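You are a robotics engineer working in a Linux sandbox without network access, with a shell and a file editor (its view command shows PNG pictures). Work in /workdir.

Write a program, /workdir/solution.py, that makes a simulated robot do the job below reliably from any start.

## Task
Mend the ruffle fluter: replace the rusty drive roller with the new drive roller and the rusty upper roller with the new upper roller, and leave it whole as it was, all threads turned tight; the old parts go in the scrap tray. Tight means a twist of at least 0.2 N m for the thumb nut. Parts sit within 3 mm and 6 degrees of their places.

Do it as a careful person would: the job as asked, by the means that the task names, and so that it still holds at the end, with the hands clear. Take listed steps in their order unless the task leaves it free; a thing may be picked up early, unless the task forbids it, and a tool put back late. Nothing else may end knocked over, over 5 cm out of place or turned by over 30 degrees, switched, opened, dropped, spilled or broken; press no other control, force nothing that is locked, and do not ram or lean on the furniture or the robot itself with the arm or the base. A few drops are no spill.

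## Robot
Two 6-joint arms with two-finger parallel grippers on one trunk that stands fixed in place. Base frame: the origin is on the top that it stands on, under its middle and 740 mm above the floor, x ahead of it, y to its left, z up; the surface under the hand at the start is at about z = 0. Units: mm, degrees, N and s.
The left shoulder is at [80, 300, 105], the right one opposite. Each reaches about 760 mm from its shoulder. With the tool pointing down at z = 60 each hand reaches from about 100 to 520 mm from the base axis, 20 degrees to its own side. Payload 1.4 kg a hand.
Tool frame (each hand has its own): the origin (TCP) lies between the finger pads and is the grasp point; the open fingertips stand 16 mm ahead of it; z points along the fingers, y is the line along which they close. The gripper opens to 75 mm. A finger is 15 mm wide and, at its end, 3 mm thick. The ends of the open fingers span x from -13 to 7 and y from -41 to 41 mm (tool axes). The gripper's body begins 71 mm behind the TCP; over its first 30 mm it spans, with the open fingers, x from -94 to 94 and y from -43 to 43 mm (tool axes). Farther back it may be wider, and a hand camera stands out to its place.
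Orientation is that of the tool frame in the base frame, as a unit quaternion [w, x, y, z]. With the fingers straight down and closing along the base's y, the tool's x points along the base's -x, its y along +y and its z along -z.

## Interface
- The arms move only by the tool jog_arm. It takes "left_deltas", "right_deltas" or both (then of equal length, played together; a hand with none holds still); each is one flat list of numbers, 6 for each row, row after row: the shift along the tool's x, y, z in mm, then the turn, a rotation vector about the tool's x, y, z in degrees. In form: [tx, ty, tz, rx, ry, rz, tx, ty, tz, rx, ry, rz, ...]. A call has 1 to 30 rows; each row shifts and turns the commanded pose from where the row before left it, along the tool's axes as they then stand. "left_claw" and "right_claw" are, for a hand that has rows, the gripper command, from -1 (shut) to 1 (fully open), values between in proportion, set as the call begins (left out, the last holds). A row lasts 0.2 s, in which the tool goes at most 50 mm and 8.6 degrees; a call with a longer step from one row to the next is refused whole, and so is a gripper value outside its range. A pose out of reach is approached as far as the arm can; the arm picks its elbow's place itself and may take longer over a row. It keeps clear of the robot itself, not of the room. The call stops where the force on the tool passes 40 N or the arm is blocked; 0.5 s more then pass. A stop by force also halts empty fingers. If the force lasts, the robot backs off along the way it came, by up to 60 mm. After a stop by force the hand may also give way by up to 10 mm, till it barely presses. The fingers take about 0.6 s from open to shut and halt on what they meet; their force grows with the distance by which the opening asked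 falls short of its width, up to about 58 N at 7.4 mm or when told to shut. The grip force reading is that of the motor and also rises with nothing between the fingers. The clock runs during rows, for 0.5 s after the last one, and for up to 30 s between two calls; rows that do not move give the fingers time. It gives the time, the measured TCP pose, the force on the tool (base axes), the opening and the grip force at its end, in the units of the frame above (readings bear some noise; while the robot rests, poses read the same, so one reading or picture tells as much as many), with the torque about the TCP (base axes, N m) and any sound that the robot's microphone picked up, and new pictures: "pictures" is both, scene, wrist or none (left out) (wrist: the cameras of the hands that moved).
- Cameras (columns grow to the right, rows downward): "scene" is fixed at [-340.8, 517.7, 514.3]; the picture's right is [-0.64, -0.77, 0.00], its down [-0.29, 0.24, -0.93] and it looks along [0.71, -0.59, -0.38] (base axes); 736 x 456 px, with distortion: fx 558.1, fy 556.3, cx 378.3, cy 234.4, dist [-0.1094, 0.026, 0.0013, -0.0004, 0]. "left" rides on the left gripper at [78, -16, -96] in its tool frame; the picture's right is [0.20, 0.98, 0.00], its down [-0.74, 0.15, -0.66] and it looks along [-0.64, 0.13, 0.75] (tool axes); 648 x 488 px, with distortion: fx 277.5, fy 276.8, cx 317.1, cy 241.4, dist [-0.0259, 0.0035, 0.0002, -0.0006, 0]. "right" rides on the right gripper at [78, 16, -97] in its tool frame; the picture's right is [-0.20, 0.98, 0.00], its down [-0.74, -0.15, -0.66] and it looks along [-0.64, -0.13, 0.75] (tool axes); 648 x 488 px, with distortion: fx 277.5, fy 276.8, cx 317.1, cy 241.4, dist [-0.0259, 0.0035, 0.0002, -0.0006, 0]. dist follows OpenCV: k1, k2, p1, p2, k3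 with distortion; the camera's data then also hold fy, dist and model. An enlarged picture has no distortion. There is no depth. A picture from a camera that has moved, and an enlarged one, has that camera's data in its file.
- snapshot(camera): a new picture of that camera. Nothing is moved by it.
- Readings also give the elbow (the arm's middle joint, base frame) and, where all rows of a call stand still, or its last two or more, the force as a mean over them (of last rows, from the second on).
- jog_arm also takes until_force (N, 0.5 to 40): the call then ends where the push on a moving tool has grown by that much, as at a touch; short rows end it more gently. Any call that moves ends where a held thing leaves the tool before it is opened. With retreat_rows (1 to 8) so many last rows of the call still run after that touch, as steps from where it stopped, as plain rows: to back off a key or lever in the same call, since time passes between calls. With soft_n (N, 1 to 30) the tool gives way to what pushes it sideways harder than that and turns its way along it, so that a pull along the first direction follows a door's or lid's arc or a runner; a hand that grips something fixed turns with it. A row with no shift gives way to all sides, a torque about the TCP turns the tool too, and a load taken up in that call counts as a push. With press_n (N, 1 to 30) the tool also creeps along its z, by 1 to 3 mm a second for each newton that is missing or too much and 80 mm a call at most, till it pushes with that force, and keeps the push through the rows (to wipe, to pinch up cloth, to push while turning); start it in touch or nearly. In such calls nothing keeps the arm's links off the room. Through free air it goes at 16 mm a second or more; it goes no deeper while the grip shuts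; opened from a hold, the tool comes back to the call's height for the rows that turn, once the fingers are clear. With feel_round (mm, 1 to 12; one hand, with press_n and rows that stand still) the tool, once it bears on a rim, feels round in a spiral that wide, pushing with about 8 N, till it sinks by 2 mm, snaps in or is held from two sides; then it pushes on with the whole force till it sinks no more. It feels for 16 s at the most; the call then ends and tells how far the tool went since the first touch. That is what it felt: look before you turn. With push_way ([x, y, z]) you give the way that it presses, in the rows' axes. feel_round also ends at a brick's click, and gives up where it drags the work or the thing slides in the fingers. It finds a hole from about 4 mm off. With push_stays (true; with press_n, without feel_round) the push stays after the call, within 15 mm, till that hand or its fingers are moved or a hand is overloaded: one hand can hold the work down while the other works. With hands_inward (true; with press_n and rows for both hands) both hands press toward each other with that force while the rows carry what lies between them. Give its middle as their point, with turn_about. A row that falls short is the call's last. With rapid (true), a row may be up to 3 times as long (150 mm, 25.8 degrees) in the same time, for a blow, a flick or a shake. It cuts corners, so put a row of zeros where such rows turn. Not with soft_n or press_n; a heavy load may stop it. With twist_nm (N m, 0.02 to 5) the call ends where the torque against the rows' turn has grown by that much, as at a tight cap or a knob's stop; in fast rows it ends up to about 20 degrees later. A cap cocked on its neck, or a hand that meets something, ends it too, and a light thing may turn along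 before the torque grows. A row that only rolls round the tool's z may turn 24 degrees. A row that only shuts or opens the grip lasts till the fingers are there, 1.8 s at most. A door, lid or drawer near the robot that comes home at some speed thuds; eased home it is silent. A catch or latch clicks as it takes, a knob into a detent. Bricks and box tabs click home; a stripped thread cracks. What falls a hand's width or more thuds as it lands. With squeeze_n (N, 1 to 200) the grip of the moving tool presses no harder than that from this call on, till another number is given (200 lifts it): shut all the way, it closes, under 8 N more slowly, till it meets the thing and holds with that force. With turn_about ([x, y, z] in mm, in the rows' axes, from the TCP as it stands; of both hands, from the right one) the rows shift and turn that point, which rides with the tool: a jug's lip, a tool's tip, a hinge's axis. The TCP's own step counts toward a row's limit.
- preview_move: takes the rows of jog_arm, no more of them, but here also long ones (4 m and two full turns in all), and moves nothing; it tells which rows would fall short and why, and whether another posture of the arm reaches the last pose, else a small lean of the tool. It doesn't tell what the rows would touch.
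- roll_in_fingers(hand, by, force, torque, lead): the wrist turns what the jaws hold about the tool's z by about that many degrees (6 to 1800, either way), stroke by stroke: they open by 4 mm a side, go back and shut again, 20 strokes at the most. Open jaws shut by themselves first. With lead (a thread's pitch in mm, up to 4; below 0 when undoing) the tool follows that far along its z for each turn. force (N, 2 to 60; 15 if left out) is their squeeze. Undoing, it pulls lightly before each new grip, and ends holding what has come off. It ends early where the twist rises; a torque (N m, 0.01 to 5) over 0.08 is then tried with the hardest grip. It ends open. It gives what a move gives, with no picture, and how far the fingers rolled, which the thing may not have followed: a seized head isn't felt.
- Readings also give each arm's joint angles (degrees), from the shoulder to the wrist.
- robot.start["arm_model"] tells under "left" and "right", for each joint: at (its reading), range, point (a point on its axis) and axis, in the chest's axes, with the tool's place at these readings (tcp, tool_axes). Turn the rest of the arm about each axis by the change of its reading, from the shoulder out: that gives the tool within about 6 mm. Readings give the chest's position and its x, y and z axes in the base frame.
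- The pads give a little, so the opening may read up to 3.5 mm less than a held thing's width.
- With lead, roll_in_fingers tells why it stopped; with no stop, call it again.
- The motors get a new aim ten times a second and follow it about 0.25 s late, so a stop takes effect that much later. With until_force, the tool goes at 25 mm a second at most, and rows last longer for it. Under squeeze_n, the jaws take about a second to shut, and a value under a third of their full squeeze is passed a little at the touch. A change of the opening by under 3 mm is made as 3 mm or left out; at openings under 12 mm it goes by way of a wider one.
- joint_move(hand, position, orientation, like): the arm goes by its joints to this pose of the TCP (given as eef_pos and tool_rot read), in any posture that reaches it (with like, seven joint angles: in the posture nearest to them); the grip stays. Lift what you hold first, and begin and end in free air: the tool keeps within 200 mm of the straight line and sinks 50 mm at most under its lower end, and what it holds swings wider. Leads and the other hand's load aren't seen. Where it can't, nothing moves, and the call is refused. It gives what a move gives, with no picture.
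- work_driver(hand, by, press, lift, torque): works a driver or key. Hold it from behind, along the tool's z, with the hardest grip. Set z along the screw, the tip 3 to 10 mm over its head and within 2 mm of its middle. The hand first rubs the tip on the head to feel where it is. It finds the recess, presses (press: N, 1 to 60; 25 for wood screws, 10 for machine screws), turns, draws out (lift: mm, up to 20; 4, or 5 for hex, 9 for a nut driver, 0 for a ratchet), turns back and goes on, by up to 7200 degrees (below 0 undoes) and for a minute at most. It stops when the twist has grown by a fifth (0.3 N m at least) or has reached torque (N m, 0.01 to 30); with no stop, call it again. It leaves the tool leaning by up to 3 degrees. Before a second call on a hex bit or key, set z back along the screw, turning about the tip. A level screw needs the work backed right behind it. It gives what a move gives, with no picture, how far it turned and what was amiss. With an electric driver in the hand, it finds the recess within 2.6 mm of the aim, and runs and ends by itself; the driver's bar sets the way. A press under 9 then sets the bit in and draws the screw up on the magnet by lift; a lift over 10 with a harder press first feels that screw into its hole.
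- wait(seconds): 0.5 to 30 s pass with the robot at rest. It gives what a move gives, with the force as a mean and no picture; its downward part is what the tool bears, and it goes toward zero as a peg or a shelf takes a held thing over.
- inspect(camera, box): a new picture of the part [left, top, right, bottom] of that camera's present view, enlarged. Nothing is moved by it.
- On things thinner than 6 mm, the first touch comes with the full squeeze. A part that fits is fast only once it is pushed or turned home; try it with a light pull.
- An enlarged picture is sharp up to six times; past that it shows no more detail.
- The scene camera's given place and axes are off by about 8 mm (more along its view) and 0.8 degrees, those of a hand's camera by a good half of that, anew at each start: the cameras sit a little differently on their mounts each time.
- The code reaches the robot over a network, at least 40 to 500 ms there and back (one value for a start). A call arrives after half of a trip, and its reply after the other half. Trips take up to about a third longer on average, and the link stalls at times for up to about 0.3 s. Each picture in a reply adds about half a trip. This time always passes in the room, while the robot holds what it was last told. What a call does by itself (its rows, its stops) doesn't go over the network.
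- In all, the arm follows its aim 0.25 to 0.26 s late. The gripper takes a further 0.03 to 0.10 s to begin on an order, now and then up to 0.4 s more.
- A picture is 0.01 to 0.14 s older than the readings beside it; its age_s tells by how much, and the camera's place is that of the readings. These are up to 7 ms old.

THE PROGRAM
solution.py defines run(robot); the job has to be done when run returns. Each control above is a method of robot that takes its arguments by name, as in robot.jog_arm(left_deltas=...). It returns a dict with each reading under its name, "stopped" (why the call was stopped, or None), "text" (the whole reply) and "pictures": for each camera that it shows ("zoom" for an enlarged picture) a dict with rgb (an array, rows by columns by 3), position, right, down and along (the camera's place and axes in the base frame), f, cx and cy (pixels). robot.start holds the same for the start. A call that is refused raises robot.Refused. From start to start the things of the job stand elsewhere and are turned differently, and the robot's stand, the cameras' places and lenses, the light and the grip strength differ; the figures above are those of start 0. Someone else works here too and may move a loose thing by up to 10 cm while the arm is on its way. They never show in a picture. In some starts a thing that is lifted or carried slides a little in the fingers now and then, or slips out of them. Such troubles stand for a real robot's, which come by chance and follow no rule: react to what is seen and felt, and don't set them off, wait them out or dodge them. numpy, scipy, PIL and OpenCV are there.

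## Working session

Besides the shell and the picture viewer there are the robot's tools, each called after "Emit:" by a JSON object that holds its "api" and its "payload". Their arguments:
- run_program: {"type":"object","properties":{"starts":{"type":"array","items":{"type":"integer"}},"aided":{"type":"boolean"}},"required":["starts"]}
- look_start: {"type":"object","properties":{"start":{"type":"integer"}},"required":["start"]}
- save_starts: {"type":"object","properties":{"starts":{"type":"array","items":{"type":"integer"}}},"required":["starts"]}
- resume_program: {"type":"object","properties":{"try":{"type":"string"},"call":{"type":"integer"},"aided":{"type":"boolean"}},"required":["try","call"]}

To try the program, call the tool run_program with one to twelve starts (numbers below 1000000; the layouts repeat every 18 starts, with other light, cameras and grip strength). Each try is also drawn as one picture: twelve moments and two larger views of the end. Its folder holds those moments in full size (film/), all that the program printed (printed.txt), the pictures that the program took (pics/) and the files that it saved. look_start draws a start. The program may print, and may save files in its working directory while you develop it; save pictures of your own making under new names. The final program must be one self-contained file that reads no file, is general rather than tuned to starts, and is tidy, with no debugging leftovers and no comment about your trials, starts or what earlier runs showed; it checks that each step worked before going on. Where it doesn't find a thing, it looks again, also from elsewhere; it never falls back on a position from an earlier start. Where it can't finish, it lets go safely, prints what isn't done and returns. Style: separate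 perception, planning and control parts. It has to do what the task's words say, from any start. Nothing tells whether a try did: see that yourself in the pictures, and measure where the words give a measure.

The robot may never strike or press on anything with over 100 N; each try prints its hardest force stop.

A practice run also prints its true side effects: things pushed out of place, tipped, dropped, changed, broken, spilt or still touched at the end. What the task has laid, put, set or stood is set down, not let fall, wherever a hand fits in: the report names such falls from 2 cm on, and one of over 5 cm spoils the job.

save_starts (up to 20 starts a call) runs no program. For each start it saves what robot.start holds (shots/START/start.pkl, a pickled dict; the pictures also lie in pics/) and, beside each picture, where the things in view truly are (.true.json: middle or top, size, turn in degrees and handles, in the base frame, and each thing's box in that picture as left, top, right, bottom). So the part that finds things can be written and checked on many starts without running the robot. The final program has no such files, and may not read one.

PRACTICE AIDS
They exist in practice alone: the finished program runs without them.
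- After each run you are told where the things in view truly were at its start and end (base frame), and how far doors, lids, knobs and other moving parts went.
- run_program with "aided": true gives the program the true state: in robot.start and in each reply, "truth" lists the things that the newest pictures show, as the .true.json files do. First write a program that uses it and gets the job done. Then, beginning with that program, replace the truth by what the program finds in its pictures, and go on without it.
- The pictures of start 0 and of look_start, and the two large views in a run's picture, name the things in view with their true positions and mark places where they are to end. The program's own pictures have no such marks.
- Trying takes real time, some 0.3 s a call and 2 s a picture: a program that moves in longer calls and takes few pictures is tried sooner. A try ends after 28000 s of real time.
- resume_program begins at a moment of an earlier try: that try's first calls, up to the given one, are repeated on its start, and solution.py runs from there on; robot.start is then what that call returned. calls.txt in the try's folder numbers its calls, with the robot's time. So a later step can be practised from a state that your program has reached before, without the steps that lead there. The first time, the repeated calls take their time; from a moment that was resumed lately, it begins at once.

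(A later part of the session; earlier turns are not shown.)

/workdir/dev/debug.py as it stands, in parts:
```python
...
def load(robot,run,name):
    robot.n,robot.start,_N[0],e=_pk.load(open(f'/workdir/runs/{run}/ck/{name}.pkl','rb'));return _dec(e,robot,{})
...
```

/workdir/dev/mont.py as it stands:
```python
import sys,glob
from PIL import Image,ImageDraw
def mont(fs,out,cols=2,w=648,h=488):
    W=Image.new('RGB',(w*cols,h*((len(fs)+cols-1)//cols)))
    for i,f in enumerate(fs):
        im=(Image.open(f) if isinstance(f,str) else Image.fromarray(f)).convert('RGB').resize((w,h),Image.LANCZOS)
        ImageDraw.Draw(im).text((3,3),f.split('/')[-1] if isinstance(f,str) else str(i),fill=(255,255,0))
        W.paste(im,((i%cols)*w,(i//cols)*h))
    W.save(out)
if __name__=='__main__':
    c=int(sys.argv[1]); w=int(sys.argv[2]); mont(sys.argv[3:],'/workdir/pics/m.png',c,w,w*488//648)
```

```bash
cd /workdir && cat src/g_plan.py src/h_arm.py
```

```text
# ================================================================ planning: grips, strokes and free places

Plan = namedtuple("Plan", "arm grasp goal final")
MAST_RADIUS, ARM_FOOT_RADIUS = 38, 55
FINGER_ROOM = 10
LEEWAYS = (0, -4, -10)


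def turned_about(axis, tool, degrees, rise=0.0):
    """A tool pose turned about the upright line through a point."""
    return flat(axis[0], axis[1], rise, degrees) @ flat(-axis[0], -axis[1]) @ tool


def stroke_limits(arm, axis, tool):
    """How far, clockwise and anticlockwise, the tool can swing about a stud."""
    limits = []
    for way in (-1, 1):
        degrees = 30
        while degrees < 90 and arm.reaches(turned_about(axis, tool, way * (degrees + 10))):
            degrees += 10
        limits.append(way * degrees)
    return limits


def wrist_turn(arm, tool):
    return abs((yaw_of(tool) - arm.bearing(tool[:3, 3]) + 180) % 360 - 180)


def clear_height(part, where):
    """How far a part has to rise straight up from a pose before it is free of the fluter."""
    in_fluter = np.linalg.norm(where[:2, 3] - part.home[:2, 3]) < 15
    return max(0, part.home[2, 3] + part.entry + 5 - where[2, 3]) if in_fluter else 0


class Planner:
    """Chooses hands, grasps and places. Where there is no choice with room to spare, it accepts less leeway."""

    def __init__(self, scene, arms):
        self.scene, self.arms = scene, arms

    def nearest_arms(self, *places):
        return sorted(self.arms, key=lambda arm: max(np.linalg.norm(place[:2] - arm.foot[:2]) for place in places))

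    def robot_body(self, berth=0):
        """The mast and the arms' feet, with a berth round them."""
        mast = peg(*self.arms[0].belief.robot_frame[:2, 3], (0, 300), 2 * (MAST_RADIUS + berth), "black")
        return [mast] + [peg(*arm.foot[:2], (0, 300), 2 * (ARM_FOOT_RADIUS + berth), "black") for arm in self.arms]

    # ---- grasps

    def has_room(self, tool, opening, obstacles, leeway):
        local = hand_points(opening)
        points, wanted = apply(tool, local), 1 + 0.07 * (16 - local[:, 2]) + leeway
        if gaps(points, self.robot_body()).min() < 2 * leeway:
            return False
        return (np.minimum(points[:, 2], gaps(points, obstacles)) >= wanted).all()

    def handiest(self, arm, part, poses, grasp, leeway):
        """Of poses of a part, that in which the arm can hold it so with the least turned wrist; None if there is none."""
        obstacles = self.scene.solids_besides([part])
        for where in sorted(poses, key=lambda where: wrist_turn(arm, where @ grasp)):
            tool = where @ grasp
            lean = angle_between(tool[:3, 2], np.array([0, 0, -1.0]))
            if lean > (27 if clear_height(part, where) else 52) or abs(tool[2, 1]) > 0.25 or wrist_turn(arm, tool) > 130:
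                continue
            if leeway >= 0 and arm.has_balked_near(tool):
                continue
            if all(arm.reaches(raised(tool, height), 4 + leeway / 4) for height in (0, max(15, clear_height(part, where)))):
                if self.has_room(tool, part.width + 2 * FINGER_ROOM, obstacles + placed(part.solids, where), leeway):
                    return where
        return None

    def transfer(self, part, goals):
        """The first move that takes a part toward one of the goals; the nearer arm and the best grasp come first."""
        for leeway in LEEWAYS:
            plan = self._route(part, goals, leeway)
            if plan:
                return plan
        raise Trouble(f"no hand can take the {part.name} where it has to go")

    def _route(self, part, goals, leeway):
        """Searches back from the goals, through places where the grip can be changed, to where the part is."""
        grasps = part.grasps()
        holds = [(arm, index) for arm in self.nearest_arms(part.centre, goals[0][:3, 3]) for index in range(len(grasps))]
        stations = [[part.pose], goals]

        @lru_cache(None)
        def held_at(station, arm, index):
            poses = [twin for where in stations[station] for twin in part.twins(where)]
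            return self.handiest(arm, part, poses, grasps[index], leeway)

        def link(start, end):
            return next((hold for hold in holds if held_at(start, *hold) is not None
                         and held_at(end, *hold) is not None), None)

        queue = [1]
        for end in queue:
            hold = link(0, end)
            if hold:
                offset = inverse(part.pose) @ held_at(0, *hold)
                return Plan(hold[0], offset @ grasps[hold[1]], held_at(end, *hold) @ inverse(offset), end == 1)
            if all(held_at(0, *hold) is None for hold in holds):
                return None
            if end == 1:
                stations += [[where] for where in self.resting_places(part)]
            queue += [start for start in range(2, len(stations)) if start not in queue and link(start, end)]
        return None

    def reachable_with(self, arm, part, goals):
        """The first of the goals that a held part can be taken to as it lies in the hand; None if there is none."""
        for leeway in LEEWAYS:
            for goal in goals:
                where = self.handiest(arm, part, part.twins(goal), inverse(part.grip), leeway)
                if where is not None:
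                    return where
        return None

    # ---- places

    def free_place(self, part, way, wish, obstacles, berth):
        """A roomy pose for a part that lies in a given way, on the robot's side of the fluter and near a wish.

        Also returns how much room there is round it.
        """
        ticks = [np.linspace(low, high, 2 + int((high - low) / 25)) for low, high in zip(part.low, part.high)]
        body = apply(way, np.stack(np.meshgrid(*ticks), -1).reshape(-1, 3))
        body = np.unique(np.round(body * (1, 1, 0) + (0, 0, 3)), axis=0)
        places = np.array([(x, y, 0) for x in range(-190, -70, 10) for y in range(-280, 281, 10)], float)
        room = gaps((places[:, None] + body).reshape(-1, 3), obstacles + self.robot_body(berth))
        room = np.minimum(room.reshape(len(places), -1).min(1), 35)
        best = np.argmax(room - 0.1 * np.linalg.norm(places[:, :2] - wish, axis=1))
        return flat(*places[best]) @ way, room[best]

    def parking_places(self):
        """Where the yoke and the nuts wait while the rollers are changed."""
        middle = self.arms[0].belief.robot_frame[1, 3] / 2
        places, obstacles = {}, self.scene.solids(self.scene.known())
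        for part in (self.scene.yoke, *self.scene.nuts):
            places[part] = self.free_place(part, part.resting(), (-115, middle + 1.9 * part.home[1, 3]), obstacles, 78)[0]
            obstacles += placed(part.solids, places[part])
        return places

    def resting_places(self, part):
        """Poses in which a part can be left for a while."""
        obstacles = self.scene.solids_besides([part])
        found = [self.free_place(part, way, (-115, y), obstacles, 50) for way in part.ways_to_leave() for y in (100, -100)]
        poses = [where for where, room in found if room > 15]
        if isinstance(part, Roller):
            poses += self.tray_places(part)
        return poses

    def tray_places(self, roller):
        """The rollers lie side by side in the tray, slanted so that the wrist has turn to spare."""
        tray = self.scene.tray
        along = tray.pose @ (HALF_TURN if abs(yaw_of(tray.pose)) > 90 else np.eye(4)) @ flat(0, 0, 4, -15)
        others = self.scene.solids_besides([roller, tray])
        line = np.array([(0, y, 14) for y in range(-90, 91, 15)])
        places = [along @ flat(x * (-1 if roller.drive else 1), 0) for x in (32, -32, 55, -55, 0)]
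        places.sort(key=lambda place: -min(gaps(apply(place, line), others).min(), 35))
        return [places[0] @ way for way in roller.ways_to_lie()]

    def lookouts(self, near):
        """Arms and tool poses for looking at a bench point, and then round it."""
        for offset, aside in [((0, 0), 0), ((0, 0), 60), ((0, 0), -60), ((0, 130), 20), ((0, -130), -20),
                              ((-100, 0), 40), ((100, 0), -40), ((-60, 240), 0), ((-60, -240), 0)]:
            point = np.array([near[0] + offset[0], near[1] + offset[1], 20])
            for arm in self.nearest_arms(point):
                tool = self._lookout(arm, point, aside)
                if tool is not None and self.has_room(tool, FULL_OPENING, [], 8):
                    yield arm, tool
                    break

    def _lookout(self, arm, point, aside):
        """A tool pose that has a point in the part of the camera's view which the fingers leave free."""
        tool = hand_down((point[0], point[1], 190), arm.bearing(point) + aside, 8)
        for _ in range(2):
            camera, ray = tool @ inverse(arm.eye.mount), tool[:3, :3] @ turn((0, -19, 0))[:, 2]
            target = camera[:3, 3] + ray * (point[2] - camera[2, 3]) / ray[2]
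            try:
                tool = arm.leaned(hand_down(tool[:3, 3] + (point - target) * (1, 1, 0), arm.bearing(point) + aside, 8))
            except Trouble:
                return None
        return tool



# ================================================================ control: one arm

FRICTION_LAG = np.array([0.33, 0.66, 0.48, 0.58, 0.42, 0.44])
FULL_OPENING, EMPTY_OPENING = 75.0, 8.0
CRUISE_HEIGHT = 180


def rows_between(start, end, rapid):
    """The fewest rows for jog_arm that lead from one pose to another."""
    twist = twist_of(inverse(start) @ end)
    count = int(max(np.linalg.norm(twist[:3]) / 49, np.linalg.norm(twist[3:]) / (25 if rapid else 8.5))) + 1
    poses = [from_twist(twist * step / count) for step in range(count + 1)]
    return [twist_of(inverse(a) @ b) for a, b in zip(poses, poses[1:])]


def line_between(start, end, stride):
    twist = twist_of(inverse(start) @ end)
    count = int(max(np.linalg.norm(twist[:3]) / stride, np.linalg.norm(twist[3:]) / 6)) + 1
    return [start @ from_twist(twist * step / count) for step in range(1, count + 1)]


class Arm:
    def __init__(self, robot, hand, scene):
        self.robot, self.hand = robot, hand
        self.side = 1 if hand == "left" else -1
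        self.chain = Chain(robot.start, hand)
        self.belief = Belief(self.chain, np.eye(4))
        self.eye = Eye(robot, self, scene)
        self.angles = self.chain.rest.copy()
        self.note(robot.start)
        self.command = self.angles.copy()
        self.balks = []

    # ---- readings

    def note(self, reply):
        self.opening = reply[self.hand + "_opening"]
        self.read(reading_pose(reply, self.hand))
        return reply

    def read(self, tool):
        angles = self.chain.solve(tool, self.angles)
        self.belief.moved(angles - self.angles)
        self.angles = angles

    @property
    def tool(self):
        return self.belief.tool(self.angles)

    def holds(self, width):
        return abs(self.opening - width) < 4

    def steady_twist(self):
        """The torque on the tool about the upright, as a mean at rest."""
        return self.note(self.robot.wait(seconds=0.5))[self.hand + "_ft_torque"][2]

    # ---- reach

    @property
    def foot(self):
        return apply(self.belief.robot_frame, self.chain.points[0])

    def bearing(self, point):
        """The azimuth of a point as seen from the arm's foot."""
        return np.degrees(np.arctan2(point[1] - self.foot[1], point[0] - self.foot[0]))

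    def angles_for(self, target):
        return self.belief.angles(target, self.chain.rest)

    def reaches(self, target, margin=2.5):
        angles = self.angles_for(target)
        miss = np.abs(twist_of(inverse(self.belief.tool(angles)) @ target)).max()
        return self.chain.margin(angles) >= margin and miss < 0.1

    def leaned(self, target, pivot=None):
        """The target, leaning outward about a bench point no more than the wrist needs to reach it."""
        pivot = target[:3, 3] if pivot is None else pivot
        bearing = np.radians(self.bearing(pivot))
        for lean in (0, 1, *range(2, 60, 2)):
            candidate = pose(pivot, turn(lean * np.array([np.sin(bearing), -np.cos(bearing), 0]))) @ pose(-pivot) @ target
            if self.reaches(candidate, 1.5):
                return candidate
        raise Trouble("a place is out of reach")

    def holding(self, part, where):
        """The tool pose that puts a held part at a pose."""
        return self.leaned(where @ inverse(part.grip), where[:3, 3])

    def has_balked_near(self, target):
        """Whether the arm has failed to get to a like pose before."""
        return any(np.linalg.norm(balk[:3, 3] - target[:3, 3]) < 60 and angle_of(inverse(balk) @ target) < 25
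                   for balk in self.balks)

    # ---- motion

    def jog(self, rows, **options):
        options[self.hand + "_deltas"] = [float(value) for row in rows for value in row]
        return self.note(self.robot.jog_arm(**options))

    def follow(self, path, **options):
        """Commands the joints through a path. Returns why it was stopped, if it was."""
        path = [np.clip(angles, self.chain.low + 0.6, self.chain.high - 0.6) for angles in path]
        tools = [self.chain.forward(angles)[0] for angles in [self.command, *path]]
        rows = [row for a, b in zip(tools, tools[1:]) for row in rows_between(a, b, options.get("rapid"))]
        for first in range(0, len(rows), 30):
            reply = self.jog(rows[first:first + 30], **options)
            if reply["stopped"] or "out of reach" in reply["text"]:
                self.command = self.angles.copy()
                return reply["stopped"] or "out of reach"
        self.command = path[-1]
        return None

    def _drag(self, path, touching=False, **options):
        """Takes the joints through a path, with the command running ahead of them by their friction.

        In free air, whatever else then lies between command and joints is put down to load or drift.
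        """
        commands, lead = [], self.command - self.angles
        for before, after in zip([self.angles, *path], path):
            lead = np.clip(lead + 3 * (after - before), -FRICTION_LAG, FRICTION_LAG)
            commands.append(after + lead)
        had_hold = self.opening > EMPTY_OPENING
        stopped = self.follow(commands, **options)
        if stopped and had_hold and self.opening < EMPTY_OPENING:
            raise Trouble(f"a part slipped from the {self.hand} hand")
        if stopped and not touching and np.abs(path[-1] - self.angles).max() > 1.5:
            self.balks.append(self.belief.tool(path[-1]))
            raise Trouble(f"the {self.hand} arm was held up")
        if not stopped and not touching:
            self.command = self.angles + lead + np.clip(0.6 * (self.command - self.angles - lead), -0.3, 0.3)
        return stopped

    def _joint_path(self, poses, start):
        path = [start]
        for target in poses:
            path.append(self.belief.angles(target, path[-1]))
        return path[1:]

    def sweep(self, poses, **options):
        """Takes the tool through bench poses, one for each row."""
        return self._drag(self._joint_path(poses, self.angles), **options)

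    def move(self, target, stride=12.0, **options):
        """Takes the tool along a line to a bench pose, so many mm in a row."""
        return self.sweep(line_between(self.tool, target, stride), **options)

    def travel(self, target):
        """Takes the tool to a bench pose: up, across above everything on the bench, and down."""
        here = self.tool
        shift = twist_of(inverse(here) @ target)
        if np.linalg.norm(target[:2, 3] - here[:2, 3]) < 15 and np.linalg.norm(shift[3:]) < 20:
            return self.move(target, 20)
        up, over = (self.leaned(raised(end, max(0, CRUISE_HEIGHT - end[2, 3]))) for end in (here, target))
        path = self._joint_path(line_between(here, up, 25), self.angles)
        change = self.angles_for(over) - path[-1]
        count = int(np.abs(change / (4, 5, 6, 7, 7, 7.5)).max()) + 1
        path += [path[-1] + change * step / count for step in range(1, count + 1)]
        return self._drag(path + self._joint_path(line_between(over, target, 22), path[-1]))

    def rise(self, height):
        self.move(self.leaned(raised(self.tool, height)), 15)

    def nudge(self, motion):
        """Moves the command by a small motion in the bench frame, whatever holds the tool back."""
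        return self.follow([self.belief.angles(motion @ self.belief.tool(self.command), self.command)])

    def relax(self):
        """Stops pressing on whatever the tool touches."""
        return self.follow([self.angles])

    def settle(self, target, within, tries=4):
        """Works the tool through the joints' friction onto a target in free air."""
        for _ in range(tries):
            shift = (target[:3, 3] - self.tool[:3, 3]) * (1, 1, 0.5)
            if max(np.linalg.norm(shift), angle_of(inverse(self.tool) @ target) / 0.8) < within:
                return
            change = self.angles_for(target) - self.angles
            if np.abs(change).max() > 1.2:
                self.move(target)
            else:
                self.follow([self.command + 0.9 * change])
                self.command = self.angles + np.clip(self.command - self.angles, -1.8 * FRICTION_LAG, 1.8 * FRICTION_LAG)

    def grip(self, opening):
        claw = float(np.clip(2 * opening / FULL_OPENING - 1, -1, 1))
        self.jog([np.zeros(6)], **{self.hand + "_claw": claw})
```

```bash
cd /workdir && cat src/i_job.py src/z_run.py
```

```text
# ================================================================ control: the job

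PITCH, THREAD_LENGTH = 1.0, 6.0
# Readings in N m: the 0.2 asked for plus the wrist's friction, which has to do where the fingers slip, and with a margin.
LEAST_TWIST, FIRM_TWIST = 0.33, 0.42
ATTEMPTS = 8


class Job:
    def __init__(self, robot):
        self.scene = Scene()
        self.arms = [Arm(robot, hand, self.scene) for hand in ("left", "right")]
        self.planner = Planner(self.scene, self.arms)
        self.busy, self.parking = None, {}

    def steps(self):
        """What is to be done, in order. Each step starts from how things stand, so it can be tried again."""
        scene = self.scene
        return [("find the fluter", self.find_fluter),
                ("find the new rollers and the tray", self.survey),
                *[(f"take off the {part.name}", partial(self.take_off, part)) for part in (*scene.nuts, scene.yoke)],
                *[(f"scrap the {part.name}", partial(self.scrap, part))
                  for part in (scene.rusty_upper, scene.rusty_drive)],
                *[(f"fit the {part.name}", partial(self.fit, part))
                  for part in (scene.new_drive, scene.new_upper, scene.yoke)],
                *[(f"screw on the {nut.name}", partial(self.screw_on, nut)) for nut in scene.nuts],
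                ("check the work", self.check)]

    def insist(self, step):
        """Tries a step till it works, freeing the hand after each failure."""
        for attempt in range(ATTEMPTS):
            try:
                if attempt:
                    self.free_hand()
                return step()
            except Trouble:
                if attempt == ATTEMPTS - 1:
                    raise

    def free_hand(self):
        """Leaves the working hand empty, open and clear; what it still holds is set down."""
        arm = self.busy
        if arm is None:
            return
        arm.relax()
        for part in [thing for thing in self.scene.things if thing.holder]:
            if arm.holds(part.width):
                self.lift(arm, part)
                self.set_down(arm, part, self.refuge(arm, part))
            else:
                part.lose()
        if arm.opening < EMPTY_OPENING:
            arm.rise(20)
        arm.grip(max(arm.opening, 45))
        arm.rise(np.clip(CRUISE_HEIGHT - arm.tool[2, 3], 0, 60))

    # ---- sharing the bench

    def withdraw(self, arm):
        arm.travel(arm.leaned(arm.belief.robot_frame @ hand_down((270, 400 * arm.side, CRUISE_HEIGHT))))

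    def use(self, arm):
        """One arm works at a time; the other waits at its side."""
        if self.busy not in (None, arm):
            self.withdraw(self.busy)
        self.busy = arm

    def leave(self):
        self.free_hand()
        self.use(None)

    # ---- finding things

    def find_fluter(self):
        for arm in self.arms:
            arm.belief = Belief(arm.chain, np.eye(4))
            calibrated = arm.eye.calibrate()
            self.withdraw(arm)
            if not calibrated and not arm.eye.calibrate():
                raise Trouble(f"the {arm.hand} camera does not show its fingers")
        for arm in self.arms:
            self.use(arm)
            for x, y, toward in ((290, 20, -45), (250, 100, -20), (250, -60, -70), (330, 60, -70)):
                arm.travel(arm.leaned(hand_down((x, y * arm.side, 200), 0, 15, toward * arm.side)))
                if arm.eye.find_fluter():
                    break
            else:
                raise Trouble("the fluter is not to be seen")
            for yaw in (-10, -80):
                arm.travel(arm.leaned(hand_down((0, 30 * arm.side, 185), yaw * arm.side)))
                arm.eye.anchor()

    def survey(self):
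        self.search(self.scene.tray, (0, -280))
        self.search(self.scene.cradle, (0, 280)).eye.sort_out_cradle()
        self.parking = self.planner.parking_places()

    def search(self, thing, near):
        """Looks for a thing from one place after another, round a bench point. Returns the arm that saw it."""
        for arm, tool in self.planner.lookouts(near):
            self.use(arm)
            if all(other.holder is not arm for other in self.scene.things):
                arm.grip(FULL_OPENING)
            arm.travel(tool)
            if arm.eye.sight(thing):
                return arm
        raise Trouble(f"the {thing.name} is not to be seen")

    def locate(self, thing):
        """Finds a thing again if it has been lost, and first whatever it lay in."""
        if thing.dropped_at is not None:
            stand = self.scene.stand_of(thing)
            if stand:
                self.search(stand, stand.centre)
            self.search(thing, apply(thing.dropped_at, thing.middle))

    def expect(self, arm, thing, *looseness):
        """Makes sure by a look that a thing is where it is believed to be."""
        if not arm.eye.spot(thing, *looseness):
            thing.lose()
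            raise Trouble(f"the {thing.name} is not where it was")

    # ---- handling

    def check_held(self, arm, part):
        if not arm.holds(part.width):
            raise Trouble(f"the {part.name} is not in the hand")

    def reach_for(self, part, goals):
        """Brings the open fingers round a part. Returns the plan for taking it toward one of the goals."""
        plan = self.planner.transfer(part, goals)
        arm, mounted = plan.arm, part in self.scene.fluter()
        self.use(arm)
        arm.grip(part.width + 2 * FINGER_ROOM)
        arm.travel(arm.leaned(raised(part.pose @ plan.grasp, max(45, 20 + clear_height(part, part.pose)))))
        for looseness in ((5, 3), (2, 1)):
            if mounted:
                arm.eye.anchor()
            self.expect(arm, part, *((0.7, 0.3) if mounted else looseness))
            arm.settle(part.pose @ plan.grasp, 1.5, 1 if looseness[0] > 2 else 4)
        return plan

    def lift(self, arm, part):
        arm.move(raised(arm.tool, max(clear_height(part, part.pose) + 3, 15)), 8)
        self.check_held(arm, part)

    def pick(self, part, goals):
        """Ends holding a part with a grip that suits one of the goals. Returns the plan for getting there."""
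        for _ in range(4):
            self.locate(part)
            plan = self.reach_for(part, goals)
            arm = plan.arm
            if isinstance(part, Nut) and part in self.scene.fluter():
                self.unscrew(arm, part, plan.grasp)
            else:
                arm.grip(0)
                part.holder, part.grip = arm, inverse(arm.tool) @ part.pose
                self.check_held(arm, part)
            self.lift(arm, part)
            if plan.final:
                return plan
            self.set_down(arm, part, plan.goal)
        raise Trouble(f"the {part.name} cannot be gripped as it has to be")

    def hover(self, arm, part, where):
        """Carries a held part to a pose in free air. Tells whether it was seen how it lies in the hand there."""
        self.use(arm)
        arm.travel(arm.holding(part, where))
        self.check_held(arm, part)
        return arm.eye.gauge(part)

    def lower(self, arm, part, goal):
        """Lowers a held part toward a pose till something stops it. Returns how far above the pose it is then."""
        top = part.pose[2, 3] - goal[2, 3]
        while top > -15:
            arm.move(arm.holding(part, raised(goal, top - 10)), 3.5, touching=True)
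            top, before = part.pose[2, 3] - goal[2, 3], top
            if top > before - 5.5:
                break
        self.check_held(arm, part)
        return top

    def feel_for(self, arm, part, goal):
        """Slides a part that has come down on a rim to its place, and then round that. Tells whether it sank in."""
        level = part.pose[2, 3]
        arm.nudge(pose((0, 0, -3)))
        for aim in [np.zeros(2)] + [1.5 * turn((0, 0, angle))[:2, 0] for angle in range(0, 360, 60)]:
            for _ in range(4):
                miss = goal[:2, 3] + aim - part.pose[:2, 3]
                if np.linalg.norm(miss) < 0.5:
                    break
                arm.nudge(flat(*unit(miss) * np.clip(1.5 * np.linalg.norm(miss), 1.4, 2.5)))
                if part.pose[2, 3] < level - 1.2:
                    return True
        return False

    def let_go(self, arm, part, where):
        arm.relax()
        part.put(where)
        part.askew = False
        arm.grip(part.width + 2 * FINGER_ROOM - 2)
        arm.rise(max(45, 20 + clear_height(part, where)))

    def set_down(self, arm, part, goal):
        """Lowers a held part till its support stops it, and lets go."""
        self.hover(arm, part, raised(goal, 25))
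        arm.move(arm.holding(part, raised(goal, 8)), 6)
        if self.lower(arm, part, goal) > 10:
            arm.balks.append(goal @ inverse(part.grip))
            raise Trouble(f"the {part.name} does not get down")
        self.let_go(arm, part, goal)
        self.expect(arm, part, 5, 3)

    def refuge(self, arm, part):
        """Where a held part can be set down as it lies in the hand; best where it came from."""
        came_from = [] if clear_height(part, part.last_rest) else [part.last_rest]
        goal = self.planner.reachable_with(arm, part, came_from + self.planner.resting_places(part))
        if goal is None:
            raise Trouble(f"there is no place to set the {part.name} down")
        return goal

    def seat(self, arm, part, goal):
        """Brings a held part over its place in the fluter and eases it in."""
        above = raised(goal, clear_height(part, goal))
        self.hover(arm, part, raised(above, 22))
        for _ in range(4):
            arm.move(arm.holding(part, raised(above, 4)))
            arm.eye.anchor()
            self.check_held(arm, part)
            if not arm.eye.gauge(part) or self.planner.reachable_with(arm, part, [goal]) is None:
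                raise Trouble(f"the {part.name} lies badly in the hand")
            arm.settle(arm.holding(part, above), 0.8)
            top = self.lower(arm, part, goal)
            for _ in range(3):
                if top < part.play / 2 or not self.feel_for(arm, part, goal):
                    break
                top = self.lower(arm, part, goal)
            if top < part.play and part.is_at(goal, 7, 8):
                return
            arm.relax()
        raise Trouble(f"the {part.name} does not go into its place")

    # ---- thumb nuts

    def swing(self, arm, nut, tool, start, end, rise, pace=15, **options):
        """Swings the tool about the nut's stud from one angle to another, so many degrees in a row."""
        angles = np.linspace(start, end, int(abs(end - start) / pace) + 2)[1:]
        return arm.sweep([turned_about(nut.home[:2, 3], tool, angle, rise) for angle in angles], rapid=True, **options)

    def regrip(self, arm, nut, tool, start, end, look):
        """Lets go of a nut on its stud and swings back for another stroke; tool is the grasp at its seat."""
        arm.grip(nut.width + 2 * FINGER_ROOM - 1)
        self.swing(arm, nut, tool, start, end, nut.pose[2, 3] - PLATE_TOP)
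        if look:
            arm.eye.anchor()
            self.expect(arm, nut, 0.2, 0.1, 0.5)
        arm.settle(turned_about(nut.home[:2, 3], tool, end, nut.pose[2, 3] - PLATE_TOP), 1.5 if look else 3, 2)
        arm.grip(0)
        self.check_held(arm, nut)

    def pulls_off(self, arm):
        """Tries a gripped nut with a pull, and tells whether it came along."""
        before = arm.tool
        arm.move(raised(before, 15), 8, touching=True)
        if arm.tool[2, 3] - before[2, 3] > 6:
            return True
        arm.relax()
        return False

    def unscrew(self, arm, nut, grasp):
        """Turns the nut between the open fingers till a pull lifts it off its stud. Ends holding it."""
        tool = pose(nut.home[:3, 3], nut.pose[:3, :3]) @ grasp
        low, high = stroke_limits(arm, nut.home[:2, 3], tool)
        arm.grip(0)
        start = 0
        for stroke in range(40):
            height = min(THREAD_LENGTH, nut.pose[2, 3] - PLATE_TOP + PITCH * (high - start) / 360)
            self.swing(arm, nut, tool, start, high, height + 2, touching=True)
            self.check_held(arm, nut)
            nut.put(pose(nut.home[:3, 3] + (0, 0, height), nut.pose[:3, :3]))
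            if height > THREAD_LENGTH - 1.2 * PITCH and self.pulls_off(arm):
                nut.holder, nut.grip = arm, inverse(grasp)
                return self.check_held(arm, nut)
            start = low
            self.regrip(arm, nut, tool, high, low, stroke % 4 == 0)
        raise Trouble(f"the {nut.name} does not come off")

    def tighten(self, arm, nut):
        """Turns a gripped nut on by small steps. Tells whether the twist shows that it is tight."""
        twists = []
        for _ in range(16):
            arm.nudge(turned_about(nut.home[:2, 3], np.eye(4), -2))
            twists.append(arm.steady_twist())
            if twists[-1] >= FIRM_TWIST:
                return True
        return np.median(twists[-5:]) >= LEAST_TWIST

    def screw_down(self, arm, nut, grasp):
        """Runs a gripped nut down its stud till the twist rises, then tightens it with a fresh grip."""
        seated = nut.home @ flat(0, 0, 0, yaw_of(nut.pose))
        held, tool = seated @ inverse(nut.pose) @ arm.tool, seated @ grasp
        nut.put(raised(seated, np.clip(nut.pose[2, 3] - PLATE_TOP, 0, THREAD_LENGTH)))
        low, high = stroke_limits(arm, nut.home[:2, 3], tool)
        start = 0
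        for stroke in range(40):
            height = nut.pose[2, 3] - PLATE_TOP
            press = 4 if height > THREAD_LENGTH - PITCH else 1
            stopped = self.swing(arm, nut, tool if stroke else held, start, low, height - press,
                                 8 if height < PITCH else 15, touching=True, twist_nm=0.2)
            end = (yaw_of(arm.tool) - yaw_of(tool) + 180) % 360 - 180
            nut.put(raised(nut.pose, -min(height, PITCH * (start - end) / 360)))
            start = high / 2 if stopped else high
            self.regrip(arm, nut, tool, end, start, stopped or stroke % 4 == 2)
            if stopped and self.tighten(arm, nut):
                return self.let_go(arm, nut, nut.pose)
        raise Trouble(f"the {nut.name} does not get tight")

    # ---- steps

    def take_off(self, part):
        self.locate(part)
        if not part.is_at(self.parking[part], 30, 15):
            plan = self.pick(part, [self.parking[part]])
            self.set_down(plan.arm, part, plan.goal)

    def in_tray(self, roller):
        tray = self.scene.tray
        return all(tray.covers(corner) and corner[2] < 60 for corner in roller.corners(-10))

    def scrap(self, roller):
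        tray = self.scene.tray
        self.locate(tray)
        self.locate(roller)
        if not self.in_tray(roller):
            plan = self.pick(roller, self.planner.tray_places(roller))
            self.hover(plan.arm, roller, raised(plan.goal, 120))
            if not plan.arm.eye.spot(tray, 5, 2, good=0.7):
                self.search(tray, tray.centre)
            goal = self.planner.reachable_with(plan.arm, roller, self.planner.tray_places(roller))
            self.set_down(plan.arm, roller, plan.goal if goal is None else goal)

    def check_seat(self, arm, part):
        arm.eye.anchor()
        self.expect(arm, part, 1, 0.5, 1.0, 0.7)
        if not part.is_at(part.home, 2.5, 2.5):
            part.askew = True
            raise Trouble(f"the {part.name} does not sit in its place")

    def fit(self, part):
        self.locate(part)
        if not part.is_at(part.home, 2.5, 2.5):
            plan = self.pick(part, [part.home])
            self.seat(plan.arm, part, plan.goal)
            self.let_go(plan.arm, part, plan.goal)
            self.check_seat(plan.arm, part)

    def screw_on(self, nut):
        self.locate(nut)
        if nut in self.scene.fluter() and not nut.askew:
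            plan = self.reach_for(nut, [nut.home])
            plan.arm.grip(0)
        else:
            plan = self.pick(nut, [nut.home])
            self.seat(plan.arm, nut, raised(plan.goal, THREAD_LENGTH))
        self.screw_down(plan.arm, nut, plan.grasp)
        self.check_seat(plan.arm, nut)

    def check(self):
        """A last look at the tray, in case its load has been moved."""
        for roller in (self.scene.rusty_upper, self.scene.rusty_drive):
            roller.lose()
            self.scrap(roller)
        self.leave()


def run(robot):
    job = Job(robot)
    steps = job.steps()
    for index, (_, step) in enumerate(steps):
        try:
            job.insist(step)
        except (Trouble, robot.Refused) as trouble:
            print(f"Stopped: {trouble}. Not done: " + "; ".join(name for name, _ in steps[index:]) + ".")
            with suppress(Trouble, robot.Refused):
                job.insist(job.leave)
            return
    print("The fluter is mended and the rusty rollers are in the scrap tray.")
```

```bash
cd /workdir && cat dev/mk.sh dev/debug.py dev/job.py dev/lib.py dev/lg.sh dev/x6.py; cat dev/t11.py; ls dev runs | head -150 | tr '\n' ' '; df -h . | tail -1; nproc
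```

```text
#!/bin/bash
# usage: mk.sh [run step [until]] ; EXP=file adds an experiment
cd /workdir; cat src/*.py dev/debug.py dev/job.py > solution.py
if [ -n "$1" ] && [ "$1" != - ]; then echo "RESUME=('$1','$2')" >> solution.py; grep "CHECKPOINT $2 " runs/$1/log.txt; else echo "RESUME=None" >> solution.py; fi
echo "UNTIL=${3:-99}" >> solution.py
[ -n "$EXP" ] && cat dev/$EXP >> solution.py
python3 -m py_compile solution.py; date

# ---- development hooks
import pickle as _pk, os as _os, time as _time
_LOG=open('log.txt','w')
np.set_printoptions(suppress=True,linewidth=200,precision=2)
class Spy:
    def __init__(s,robot): s._r=robot;s.start=robot.start;s.Refused=robot.Refused;s.n=0;s.last=robot.start
    def __getattr__(s,name):
        f=getattr(s._r,name)
        def call(**kw):
            o=f(**kw);s.n+=1;_rec(s.n,name,kw,o)
            if 'truth' in o: s.truth=o['truth']
            if name not in('snapshot','inspect'):
                s.last=o;h='left' if 'left_deltas' in kw or kw.get('hand')=='left' else 'right'
                extra=[l for l in o['text'].split('\n') if not l.startswith(('left_','right_','chest','time_s')) and 'joints allow' not in l]
                k={a:(b if 'deltas' not in a else (len(b)//6,np.reshape(b,(-1,6)).sum(0).round(1).tolist())) for a,b in kw.items()}
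                log(f"  #{s.n} t{o.get('time_s')} {name} {k} -> p{o.get(h+'_eef_pos')} F{o.get(h+'_contact_force')} M{o.get(h+'_ft_torque')} op{o.get(h+'_opening')} g{o.get(h+'_gripper_force')} {o['stopped'] or ''} {' | '.join(extra)}")
            else: s.pic=next(iter(o['pictures'].values()))
            return o
        return call
def _rec(n,name,kw,o):
    _os.makedirs('rec',exist_ok=True);o=dict(o)
    if o.get('pictures'): o['pictures']={k:{**p,'rgb':cv2.imencode('.jpg',np.asarray(p['rgb']),[1,97,cv2.IMWRITE_JPEG_SAMPLING_FACTOR,cv2.IMWRITE_JPEG_SAMPLING_FACTOR_444])[1]} for k,p in o['pictures'].items()}
    _pk.dump((name,kw,o),open(f'rec/{n:04d}.pkl','wb'))
def _enc(o,seen):
    if isinstance(o,Spy): return ('@robot',)
    if isinstance(o,tuple) and hasattr(o,'_fields'): return ('@nt',type(o).__name__,[_enc(x,seen) for x in o])
    if isinstance(o,(list,tuple)): return ('@seq',type(o).__name__,[_enc(x,seen) for x in o])
    if isinstance(o,dict): return ('@dict',[(_enc(k,seen),_enc(v,seen)) for k,v in o.items()])
    if type(o).__module__==Spy.__module__ and hasattr(o,'__dict__'):
        if id(o) in seen: return ('@ref',id(o))
        seen.add(id(o));return ('@obj',id(o),type(o).__name__,[(k,_enc(v,seen)) for k,v in o.__dict__.items()])
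    return ('@raw',o)
def _dec(e,robot,seen):
    k=e[0]
    if k=='@robot': return robot
    if k=='@nt': return globals()[e[1]](*[_dec(x,robot,seen) for x in e[2]])
    if k=='@seq': return {'list':list,'tuple':tuple}[e[1]](_dec(x,robot,seen) for x in e[2])
    if k=='@dict': return {_dec(a,robot,seen):_dec(v,robot,seen) for a,v in e[1]}
    if k=='@ref': return seen[e[1]]
    if k=='@obj':
        o=seen[e[1]]=object.__new__(globals()[e[2]])
        for a,v in e[3]: o.__dict__[a]=_dec(v,robot,seen)
        return o
    return e[1]
def save(robot,name,state):
    _os.makedirs('ck',exist_ok=True);log(f'CHECKPOINT {name} call {robot.n}')
    _pk.dump((robot.n,robot.start,_N[0],_enc(state,set())),open(f'ck/{name}.pkl','wb'))
def load(robot,run,name):
    robot.n,robot.start,_N[0],e=_pk.load(open(f'/workdir/runs/{run}/ck/{name}.pkl','rb'));return _dec(e,robot,{})
def log(*a): print(*a,file=_LOG,flush=True)
_match=match;_edges_of=edges_of;_N=[0]
def edges_of(view,solids,others=()):
    f=_edges_of(view,solids,others);f.args=([tuple(s) for s in solids],[tuple(s) for s in others]);return f
def match(view,edges_at,prior,cov):
    t=_time.time();m=_match(view,edges_at,prior,cov);_N[0]+=1;_os.makedirs('fits',exist_ok=True)
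    log(f'  fit{_N[0]} score {m.score:.2f} n{m.count} f{view.focal:.0f} d{twist_of(inverse(prior)@m.pose).round(1)} sd{np.sqrt(np.diag(m.covariance)).round(1)} {_time.time()-t:.1f}s')
    im=((view.rgb/255.)**.7*255).astype(np.uint8)
    for p in edges_at(m.pose).pixels: cv2.circle(im,tuple((p*8).astype(int)),8,(0,255,255),-1,cv2.LINE_AA,3)
    cv2.imwrite(f'fits/{_N[0]:03d}.jpg',im[...,::-1])
    if hasattr(edges_at,'args'):
        _pk.dump(dict(png=cv2.imencode('.png',view.rgb)[1],free=cv2.imencode('.png',view.free)[1],f=view.focal,c=view.centre,args=edges_at.args,prior=prior,cov=cov,found=tuple(m)),open(f'fits/{_N[0]:03d}.pkl','wb'))
    return m

# ---- development runner
_DEPTH=[0];_JOB=[None]
def _short(a):
    if isinstance(a,(Arm,)): return a.hand
    if isinstance(a,Thing): return a.name
    if isinstance(a,np.ndarray): return str(twist_of(a).round(1).tolist()) if a.shape==(4,4) else str(a.round(1).tolist())
    if isinstance(a,float): return f'{a:.1f}'
    if isinstance(a,(View,)): return 'view'
    if isinstance(a,(tuple,list)): return '('+','.join(_short(x) for x in a)+')'
    if callable(a): return ''
    return str(a)
_ORG=[None]
def _truth(job,th):
    r=job.arms[0].robot;T=getattr(r,'truth',None)
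    if not T or th.pose is None: return ''
    if _ORG[0] is None: _ORG[0]=_origin(job)
    key={'yoke':'fluter yoke','cradle':'roller cradle'}.get(th.name,'thumb nut' if 'nut' in th.name else th.name)
    c=apply(th.pose,(th.low+th.high)/2)+_ORG[0]
    c=[(np.linalg.norm(c-t['centre']),(c-t['centre']).round(1).tolist(),t['tilt']) for t in T if t['name']==key and 'centre' in t]
    return f' err{min(c)[1]} tilt{min(c)[2]}' if c else ' (no truth)'
def _origin(job):
    o=inverse(job.arms[0].belief.robot_frame)[:3,3];return np.array([260 if o[0]<285 else 310,50*round(o[1]/50),0])
def _wrap(cls,name):
    f=getattr(cls,name)
    def g(self,*a,**k):
        quiet=cls is not Job or name in('gauge','check_held','swing','use','expect','locate','insist','in_tray')
        if not quiet: log('>'*(_DEPTH[0]+1),name,*map(_short,a))
        _DEPTH[0]+=1
        try: o=f(self,*a,**k)
        except Trouble as e:
            if not hasattr(e,'told'): log('!!',name,e,'call',_JOB[0].arms[0].robot.n);e.told=1
            raise
        finally: _DEPTH[0]-=1
        th=[x for x in a if isinstance(x,Thing)]
        if (cls is Eye or name=='seat') and th: log('  =',name,th[0].name,_short(o),_short(th[0].pose),_truth(_JOB[0],th[0]),('grip '+_short(th[0].grip)) if th[0].holder else '')
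        if cls is Planner: log('  =',name,_short(o))
        if name=='anchor' and not o: log('  = anchor False')
        return o
    setattr(cls,name,g)
for _n,_f in list(Job.__dict__.items()):
    if callable(_f) and not _n.startswith('_') and _n!='steps': _wrap(Job,_n)
for _n in('spot','gauge','sight','anchor'): _wrap(Eye,_n)
_wrap(Planner,'transfer')
_steps=Job.steps
def run_dev(robot,resume=None,until=99):
    robot=Spy(robot);first=0;job=None
    if resume: job,first=load(robot,*resume)
    init=Job.__init__
    def steps(self):
        _JOB[0]=self
        def mk(i,step):
            def go():
                if i<first or i>until: return
                step()
                if i<12: save(robot,str(i+1),(self,i+1))
            return go
        return [(n,mk(i,s)) for i,(n,s) in enumerate(_steps(self))]
    Job.steps=steps
    if job is not None:
        def init(self,r): self.__dict__=job.__dict__
        Job.__init__=init
    _run(robot)
_run=run
def run(robot): run_dev(robot,RESUME,UNTIL)
import glob,pickle,sys
sys.path.insert(0,'/workdir/dev')
for _f in sorted(glob.glob('/workdir/src/[a-y]_*.py')): exec(compile(open(_f).read(),_f,'exec'))
np.set_printoptions(suppress=True,linewidth=200,precision=2)
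from mont import mont
def overlay(view,edges,k=1,col=(0,255,255),im=None,gamma=1):
    if im is None: im=cv2.resize(((view.rgb/255.)**gamma*255).astype(np.uint8),None,fx=k,fy=k,interpolation=cv2.INTER_CUBIC)
    for p in edges.pixels: cv2.circle(im,tuple(((p+.5)*k*8-4).astype(int)),8,col,-1,cv2.LINE_AA,3)
    return im
def reading(r,h):
    w,x,y,z=r[h+'_tool_rot'];return pose(r[h+'_eef_pos'],Rotation.from_quat([x,y,z,w]).as_matrix())
def calib(pic,r,h):
    v=View(pic);nom=inverse(camera_pose(pic))@reading(r,h);op=r[h+'_opening']
    A=adjoint(inverse(nom));m=match(v,lambda T:finger_edges(v,T,op),nom,A@spread(4,4,4,.3,.3,.3)@A.T)
    return v,nom,m
def recs(run):
    return {int(f[-8:-4]):pickle.load(open(f,'rb')) for f in sorted(glob.glob(f'/workdir/runs/{run}/rec/*.pkl'))}
def pic_of(o):
    p=dict(next(iter(o['pictures'].values())));p['rgb']=cv2.imdecode(p['rgb'],1);return p
def view_of(rgb,f,c,free=None):
    v=object.__new__(View);v.rgb=rgb;v.focal=f;v.centre=c;v.size=np.array(rgb.shape[1::-1]);v.free=np.ones(rgb.shape[:2],np.uint8) if free is None else free;v._blurred={};return v
def wire(v,solids,im=None,col=(255,255,0),k=1):
    if im is None: im=cv2.resize(v.rgb,None,fx=k,fy=k,interpolation=cv2.INTER_CUBIC)
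    P=np.vstack([outline(s,1.5)[:,0] for s in solids]);P=P[v.shows(P)];d,_=cast(solids,P);P=P[d>1-.6/P[:,2]]
    for p in v.project(P): cv2.circle(im,tuple(((p+.5)*k*8-4).astype(int)),6,col,-1,cv2.LINE_AA,3)
    return im
def load_fit(run,n):
    d=pickle.load(open(f'/workdir/runs/{run}/fits/{n:03d}.pkl','rb'))
    v=view_of(cv2.imdecode(d['png'],1),d['f'],d['c'],cv2.imdecode(d['free'],0))
    return v,[Solid(*s) for s in d['args'][0]],[Solid(*s) for s in d['args'][1]],d['prior'],d['cov'],Match(*d['found'])
#!/bin/bash
sed -e "s/'\(left\|right\)_deltas'://; s/jog_arm //; s/\(_claw': -\?[01]\.[0-9]\?[0-9]\?\)[0-9]*/\1/; s/np.float64//g; s/array//g; s/(1, \[0.0, 0.0, 0.0, 0.0, 0.0, 0.0\])//" "$@" | cut -c1-${W:-220}
def run(robot):
    R=Spy(robot);job=Job(R);_JOB[0]=job;S=job.scene
    job.insist(job.find_fluter)
    job.search(S.cradle,(0,280));a=job.search(S.cradle,S.cradle.centre);a.eye.sort_out_cradle()
    rng=np.random.default_rng(int(abs(robot.start['left_eef_pos'][2])*1000))
    for part,xy in((S.new_upper,(-110,rng.uniform(-60,20))),(S.new_drive,(rng.uniform(-60,0),rng.uniform(90,200)))):
        plan=job.pick(part,[part.resting()]if 0 else [flat(-120,60)@part.ways_to_lie()[0]]);arm=plan.arm
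        arm.travel(arm.leaned(flat(*xy,0,rng.uniform(-30,30))@pose((0,0,175-arm.tool[2,3]))@flat(*-arm.tool[:2,3])@arm.tool))
        arm.grip(60);R.wait(seconds=3);part.lose();log('DROPPED',part.name,[t for t in R.truth if t['name']==part.name])
        for k,(arm,tool) in enumerate(job.planner.lookouts(xy)):
            if k in(0,1,2,3,4):
                job.use(arm);arm.grip(75);arm.travel(tool);v=arm.eye.look();arm.eye.anchor(v)
                _os.makedirs('views',exist_ok=True)
                _pk.dump(dict(rgb=v.rgb,f=v.focal,c=v.centre,free=v.free,camera=arm.eye.camera,origin=_origin(job),truth=R.truth,known=[tuple(s) for s in S.solids(S.known())]),open(f'views/{R.n:04d}.pkl','wb'))
from lib import *
import time,json
class R: start=pickle.load(open('/workdir/shots/0/start.pkl','rb'))
def layout(s):
    T={}
    for f in glob.glob(f'/workdir/shots/{s}/**/*.true.json',recursive=True):
        for t in (lambda d:d if isinstance(d,list) else d['things'])(json.load(open(f))):
            if 'centre' in t:T[t['name']]=t
    o=np.array(T['fluter yoke']['centre'])*(1,1,0);J=Job(R);S=J.scene
    for A in J.arms: A.belief=Belief(A.chain,flat(*o))
    c=T['roller cradle'];S.cradle.put(flat(*(c['centre']-o)[:2],0,c['yaw']+90));S.tray.put(flat(0,-290))
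    S.new_drive.put(S.cradle.pose@flat(-40,0,35));S.new_upper.put(S.cradle.pose@flat(40,0,35))
    return J,S,o
if __name__=='__main__':
  for s in range(18):
    J,S,o=layout(s);P=J.planner;out=[];t=time.time();park=P.parking_places()
    def do(th,g):
        for lee in LEEWAYS:
            p=P._route(th,g,lee)
            if p: break
        else: out.append('FAIL');th.put(g[0]);return
        th.put(p.goal);out.append(f"{p.arm.hand[0]}{angle_between(p.grasp[:3,2],-np.eye(3)[2]):.0f}"+(f'L{lee}' if lee else '')+('' if p.final else 'VIA')+(str((g[0][:2,3]+o[:2]).astype(int).tolist()) if g[0][2,3]==0 else ''))
    for th in(*S.nuts,S.yoke): do(th,[park[th]])
    for th in(S.rusty_upper,S.rusty_drive): do(th,P.tray_places(th))
    for th in(S.new_drive,S.new_upper,S.yoke,*S.nuts): do(th,[th.home])
    print(s,o[:2],*out,round(time.time()-t,1))
dev: Ts.pkl Ts2.pkl arm0.py base.py bundle.py chk.py common.py debug.py dims0.py dims1.py e1.py e10.py e11.py e2.py e3.py e4.py e5.py e6.py e7.py e8.py e9.py errs.pkl fing0.py fing1.py job.py jumps.py lg.sh lib.py mk.sh mont.py reach.py shades.pkl t1.py t10.py t11.py t12.py t13.py t14.py t15.py t16.py t17.py t18.py t19.py t2.py t20.py t21.py t3.py t4.py t5.py t6.py t7.py t8.py t9.py tr.py vis0.py x1.py x2.py x3.py x4.py x5.py x6.py  runs: 002_start1 003_start3 004_start11 005_start11 006_start11 007_start11 008_start1 008_start5 009_start6 010_start6 011_start6 012_start6 013_start6 014_start16 014_start4 015_start0 015_start6 016_start0 016_start6 017_start0 018_start0 018_start4 018_start5 018_start6 019_start4 019_start5 020_start4 021_start6 022_start0 022_start5 022_start6 022_start7 023_start7 024_start7 025_start19 025_start20 025_start21 025_start22 025_start23 025_start24 025_start25 025_start26 025_start27 025_start28 025_start30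 025_start34 026_start20 026_start22 026_start23 026_start24 /dev/vda        252G  6.2G   75G   8% /
2
```

```bash
cd /workdir/dev && cat > t22.py <<'E'
from lib import *
import sys
fs=[]
for r in sys.argv[1:]:
    for f in sorted(glob.glob(f'/workdir/runs/{r}/views/*.pkl')):
        d=pickle.load(open(f,'rb'));o=f'/tmp/v_{r}_{f[-8:-4]}.png';cv2.imwrite(o,d['rgb'][...,::-1]);fs.append(o)
        print(r,f[-8:-4],[(t['name'],np.round(np.array(t['centre'])-d['origin']).tolist(),t['yaw'],t['tilt']) for t in d['truth'] if t['name'].startswith('new')])
import os;os.system('python3 /workdir/dev/mont.py 4 480 '+' '.join(fs))
E
python3 t22.py 026_start20 | cut -c1-200
```

```text
026_start20 0042 [('new drive roller', [-43.0, 270.0, 35.0], -175.0, 90), ('new upper roller', [-116.0, -45.0, 14.0], 168.0, 90)]
026_start20 0046 [('new drive roller', [-43.0, 270.0, 35.0], -175.0, 90), ('new upper roller', [-116.0, -45.0, 14.0], 168.0, 90)]
026_start20 0049 [('new drive roller', [-43.0, 270.0, 35.0], -175.0, 90), ('new upper roller', [-116.0, -45.0, 14.0], 168.0, 90)]
026_start20 0052 [('new drive roller', [-43.0, 270.0, 35.0], -175.0, 90), ('new upper roller', [-116.0, -45.0, 14.0], 168.0, 90)]
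026_start20 0056 [('new drive roller', [-43.0, 270.0, 35.0], -175.0, 90), ('new upper roller', [-116.0, -45.0, 14.0], 168.0, 90)]
026_start20 0070 [('new drive roller', [-30.0, 141.0, 18.0], 80.0, 87), ('new upper roller', [-116.0, -45.0, 14.0], 168.0, 90)]
026_start20 0073 [('new drive roller', [-30.0, 141.0, 18.0], 80.0, 87), ('new upper roller', [-116.0, -45.0, 14.0], 168.0, 90)]
026_start20 0076 [('new drive roller', [-30.0, 141.0, 18.0], 80.0, 87), ('new upper roller', [-116.0, -45.0, 14.0], 168.0, 90)]
026_start20 0079 [('new drive roller', [-30.0, 141.0, 18.0], 80.0, 87), ('new upper roller', [-116.0, -45.0, 14.0], 168.0, 90)]
026_start20 0083 [('new drive roller', [-30.0, 141.0, 18.0], 80.0, 87), ('new upper roller', [-116.0, -45.0, 14.0], 168.0, 90)]
```

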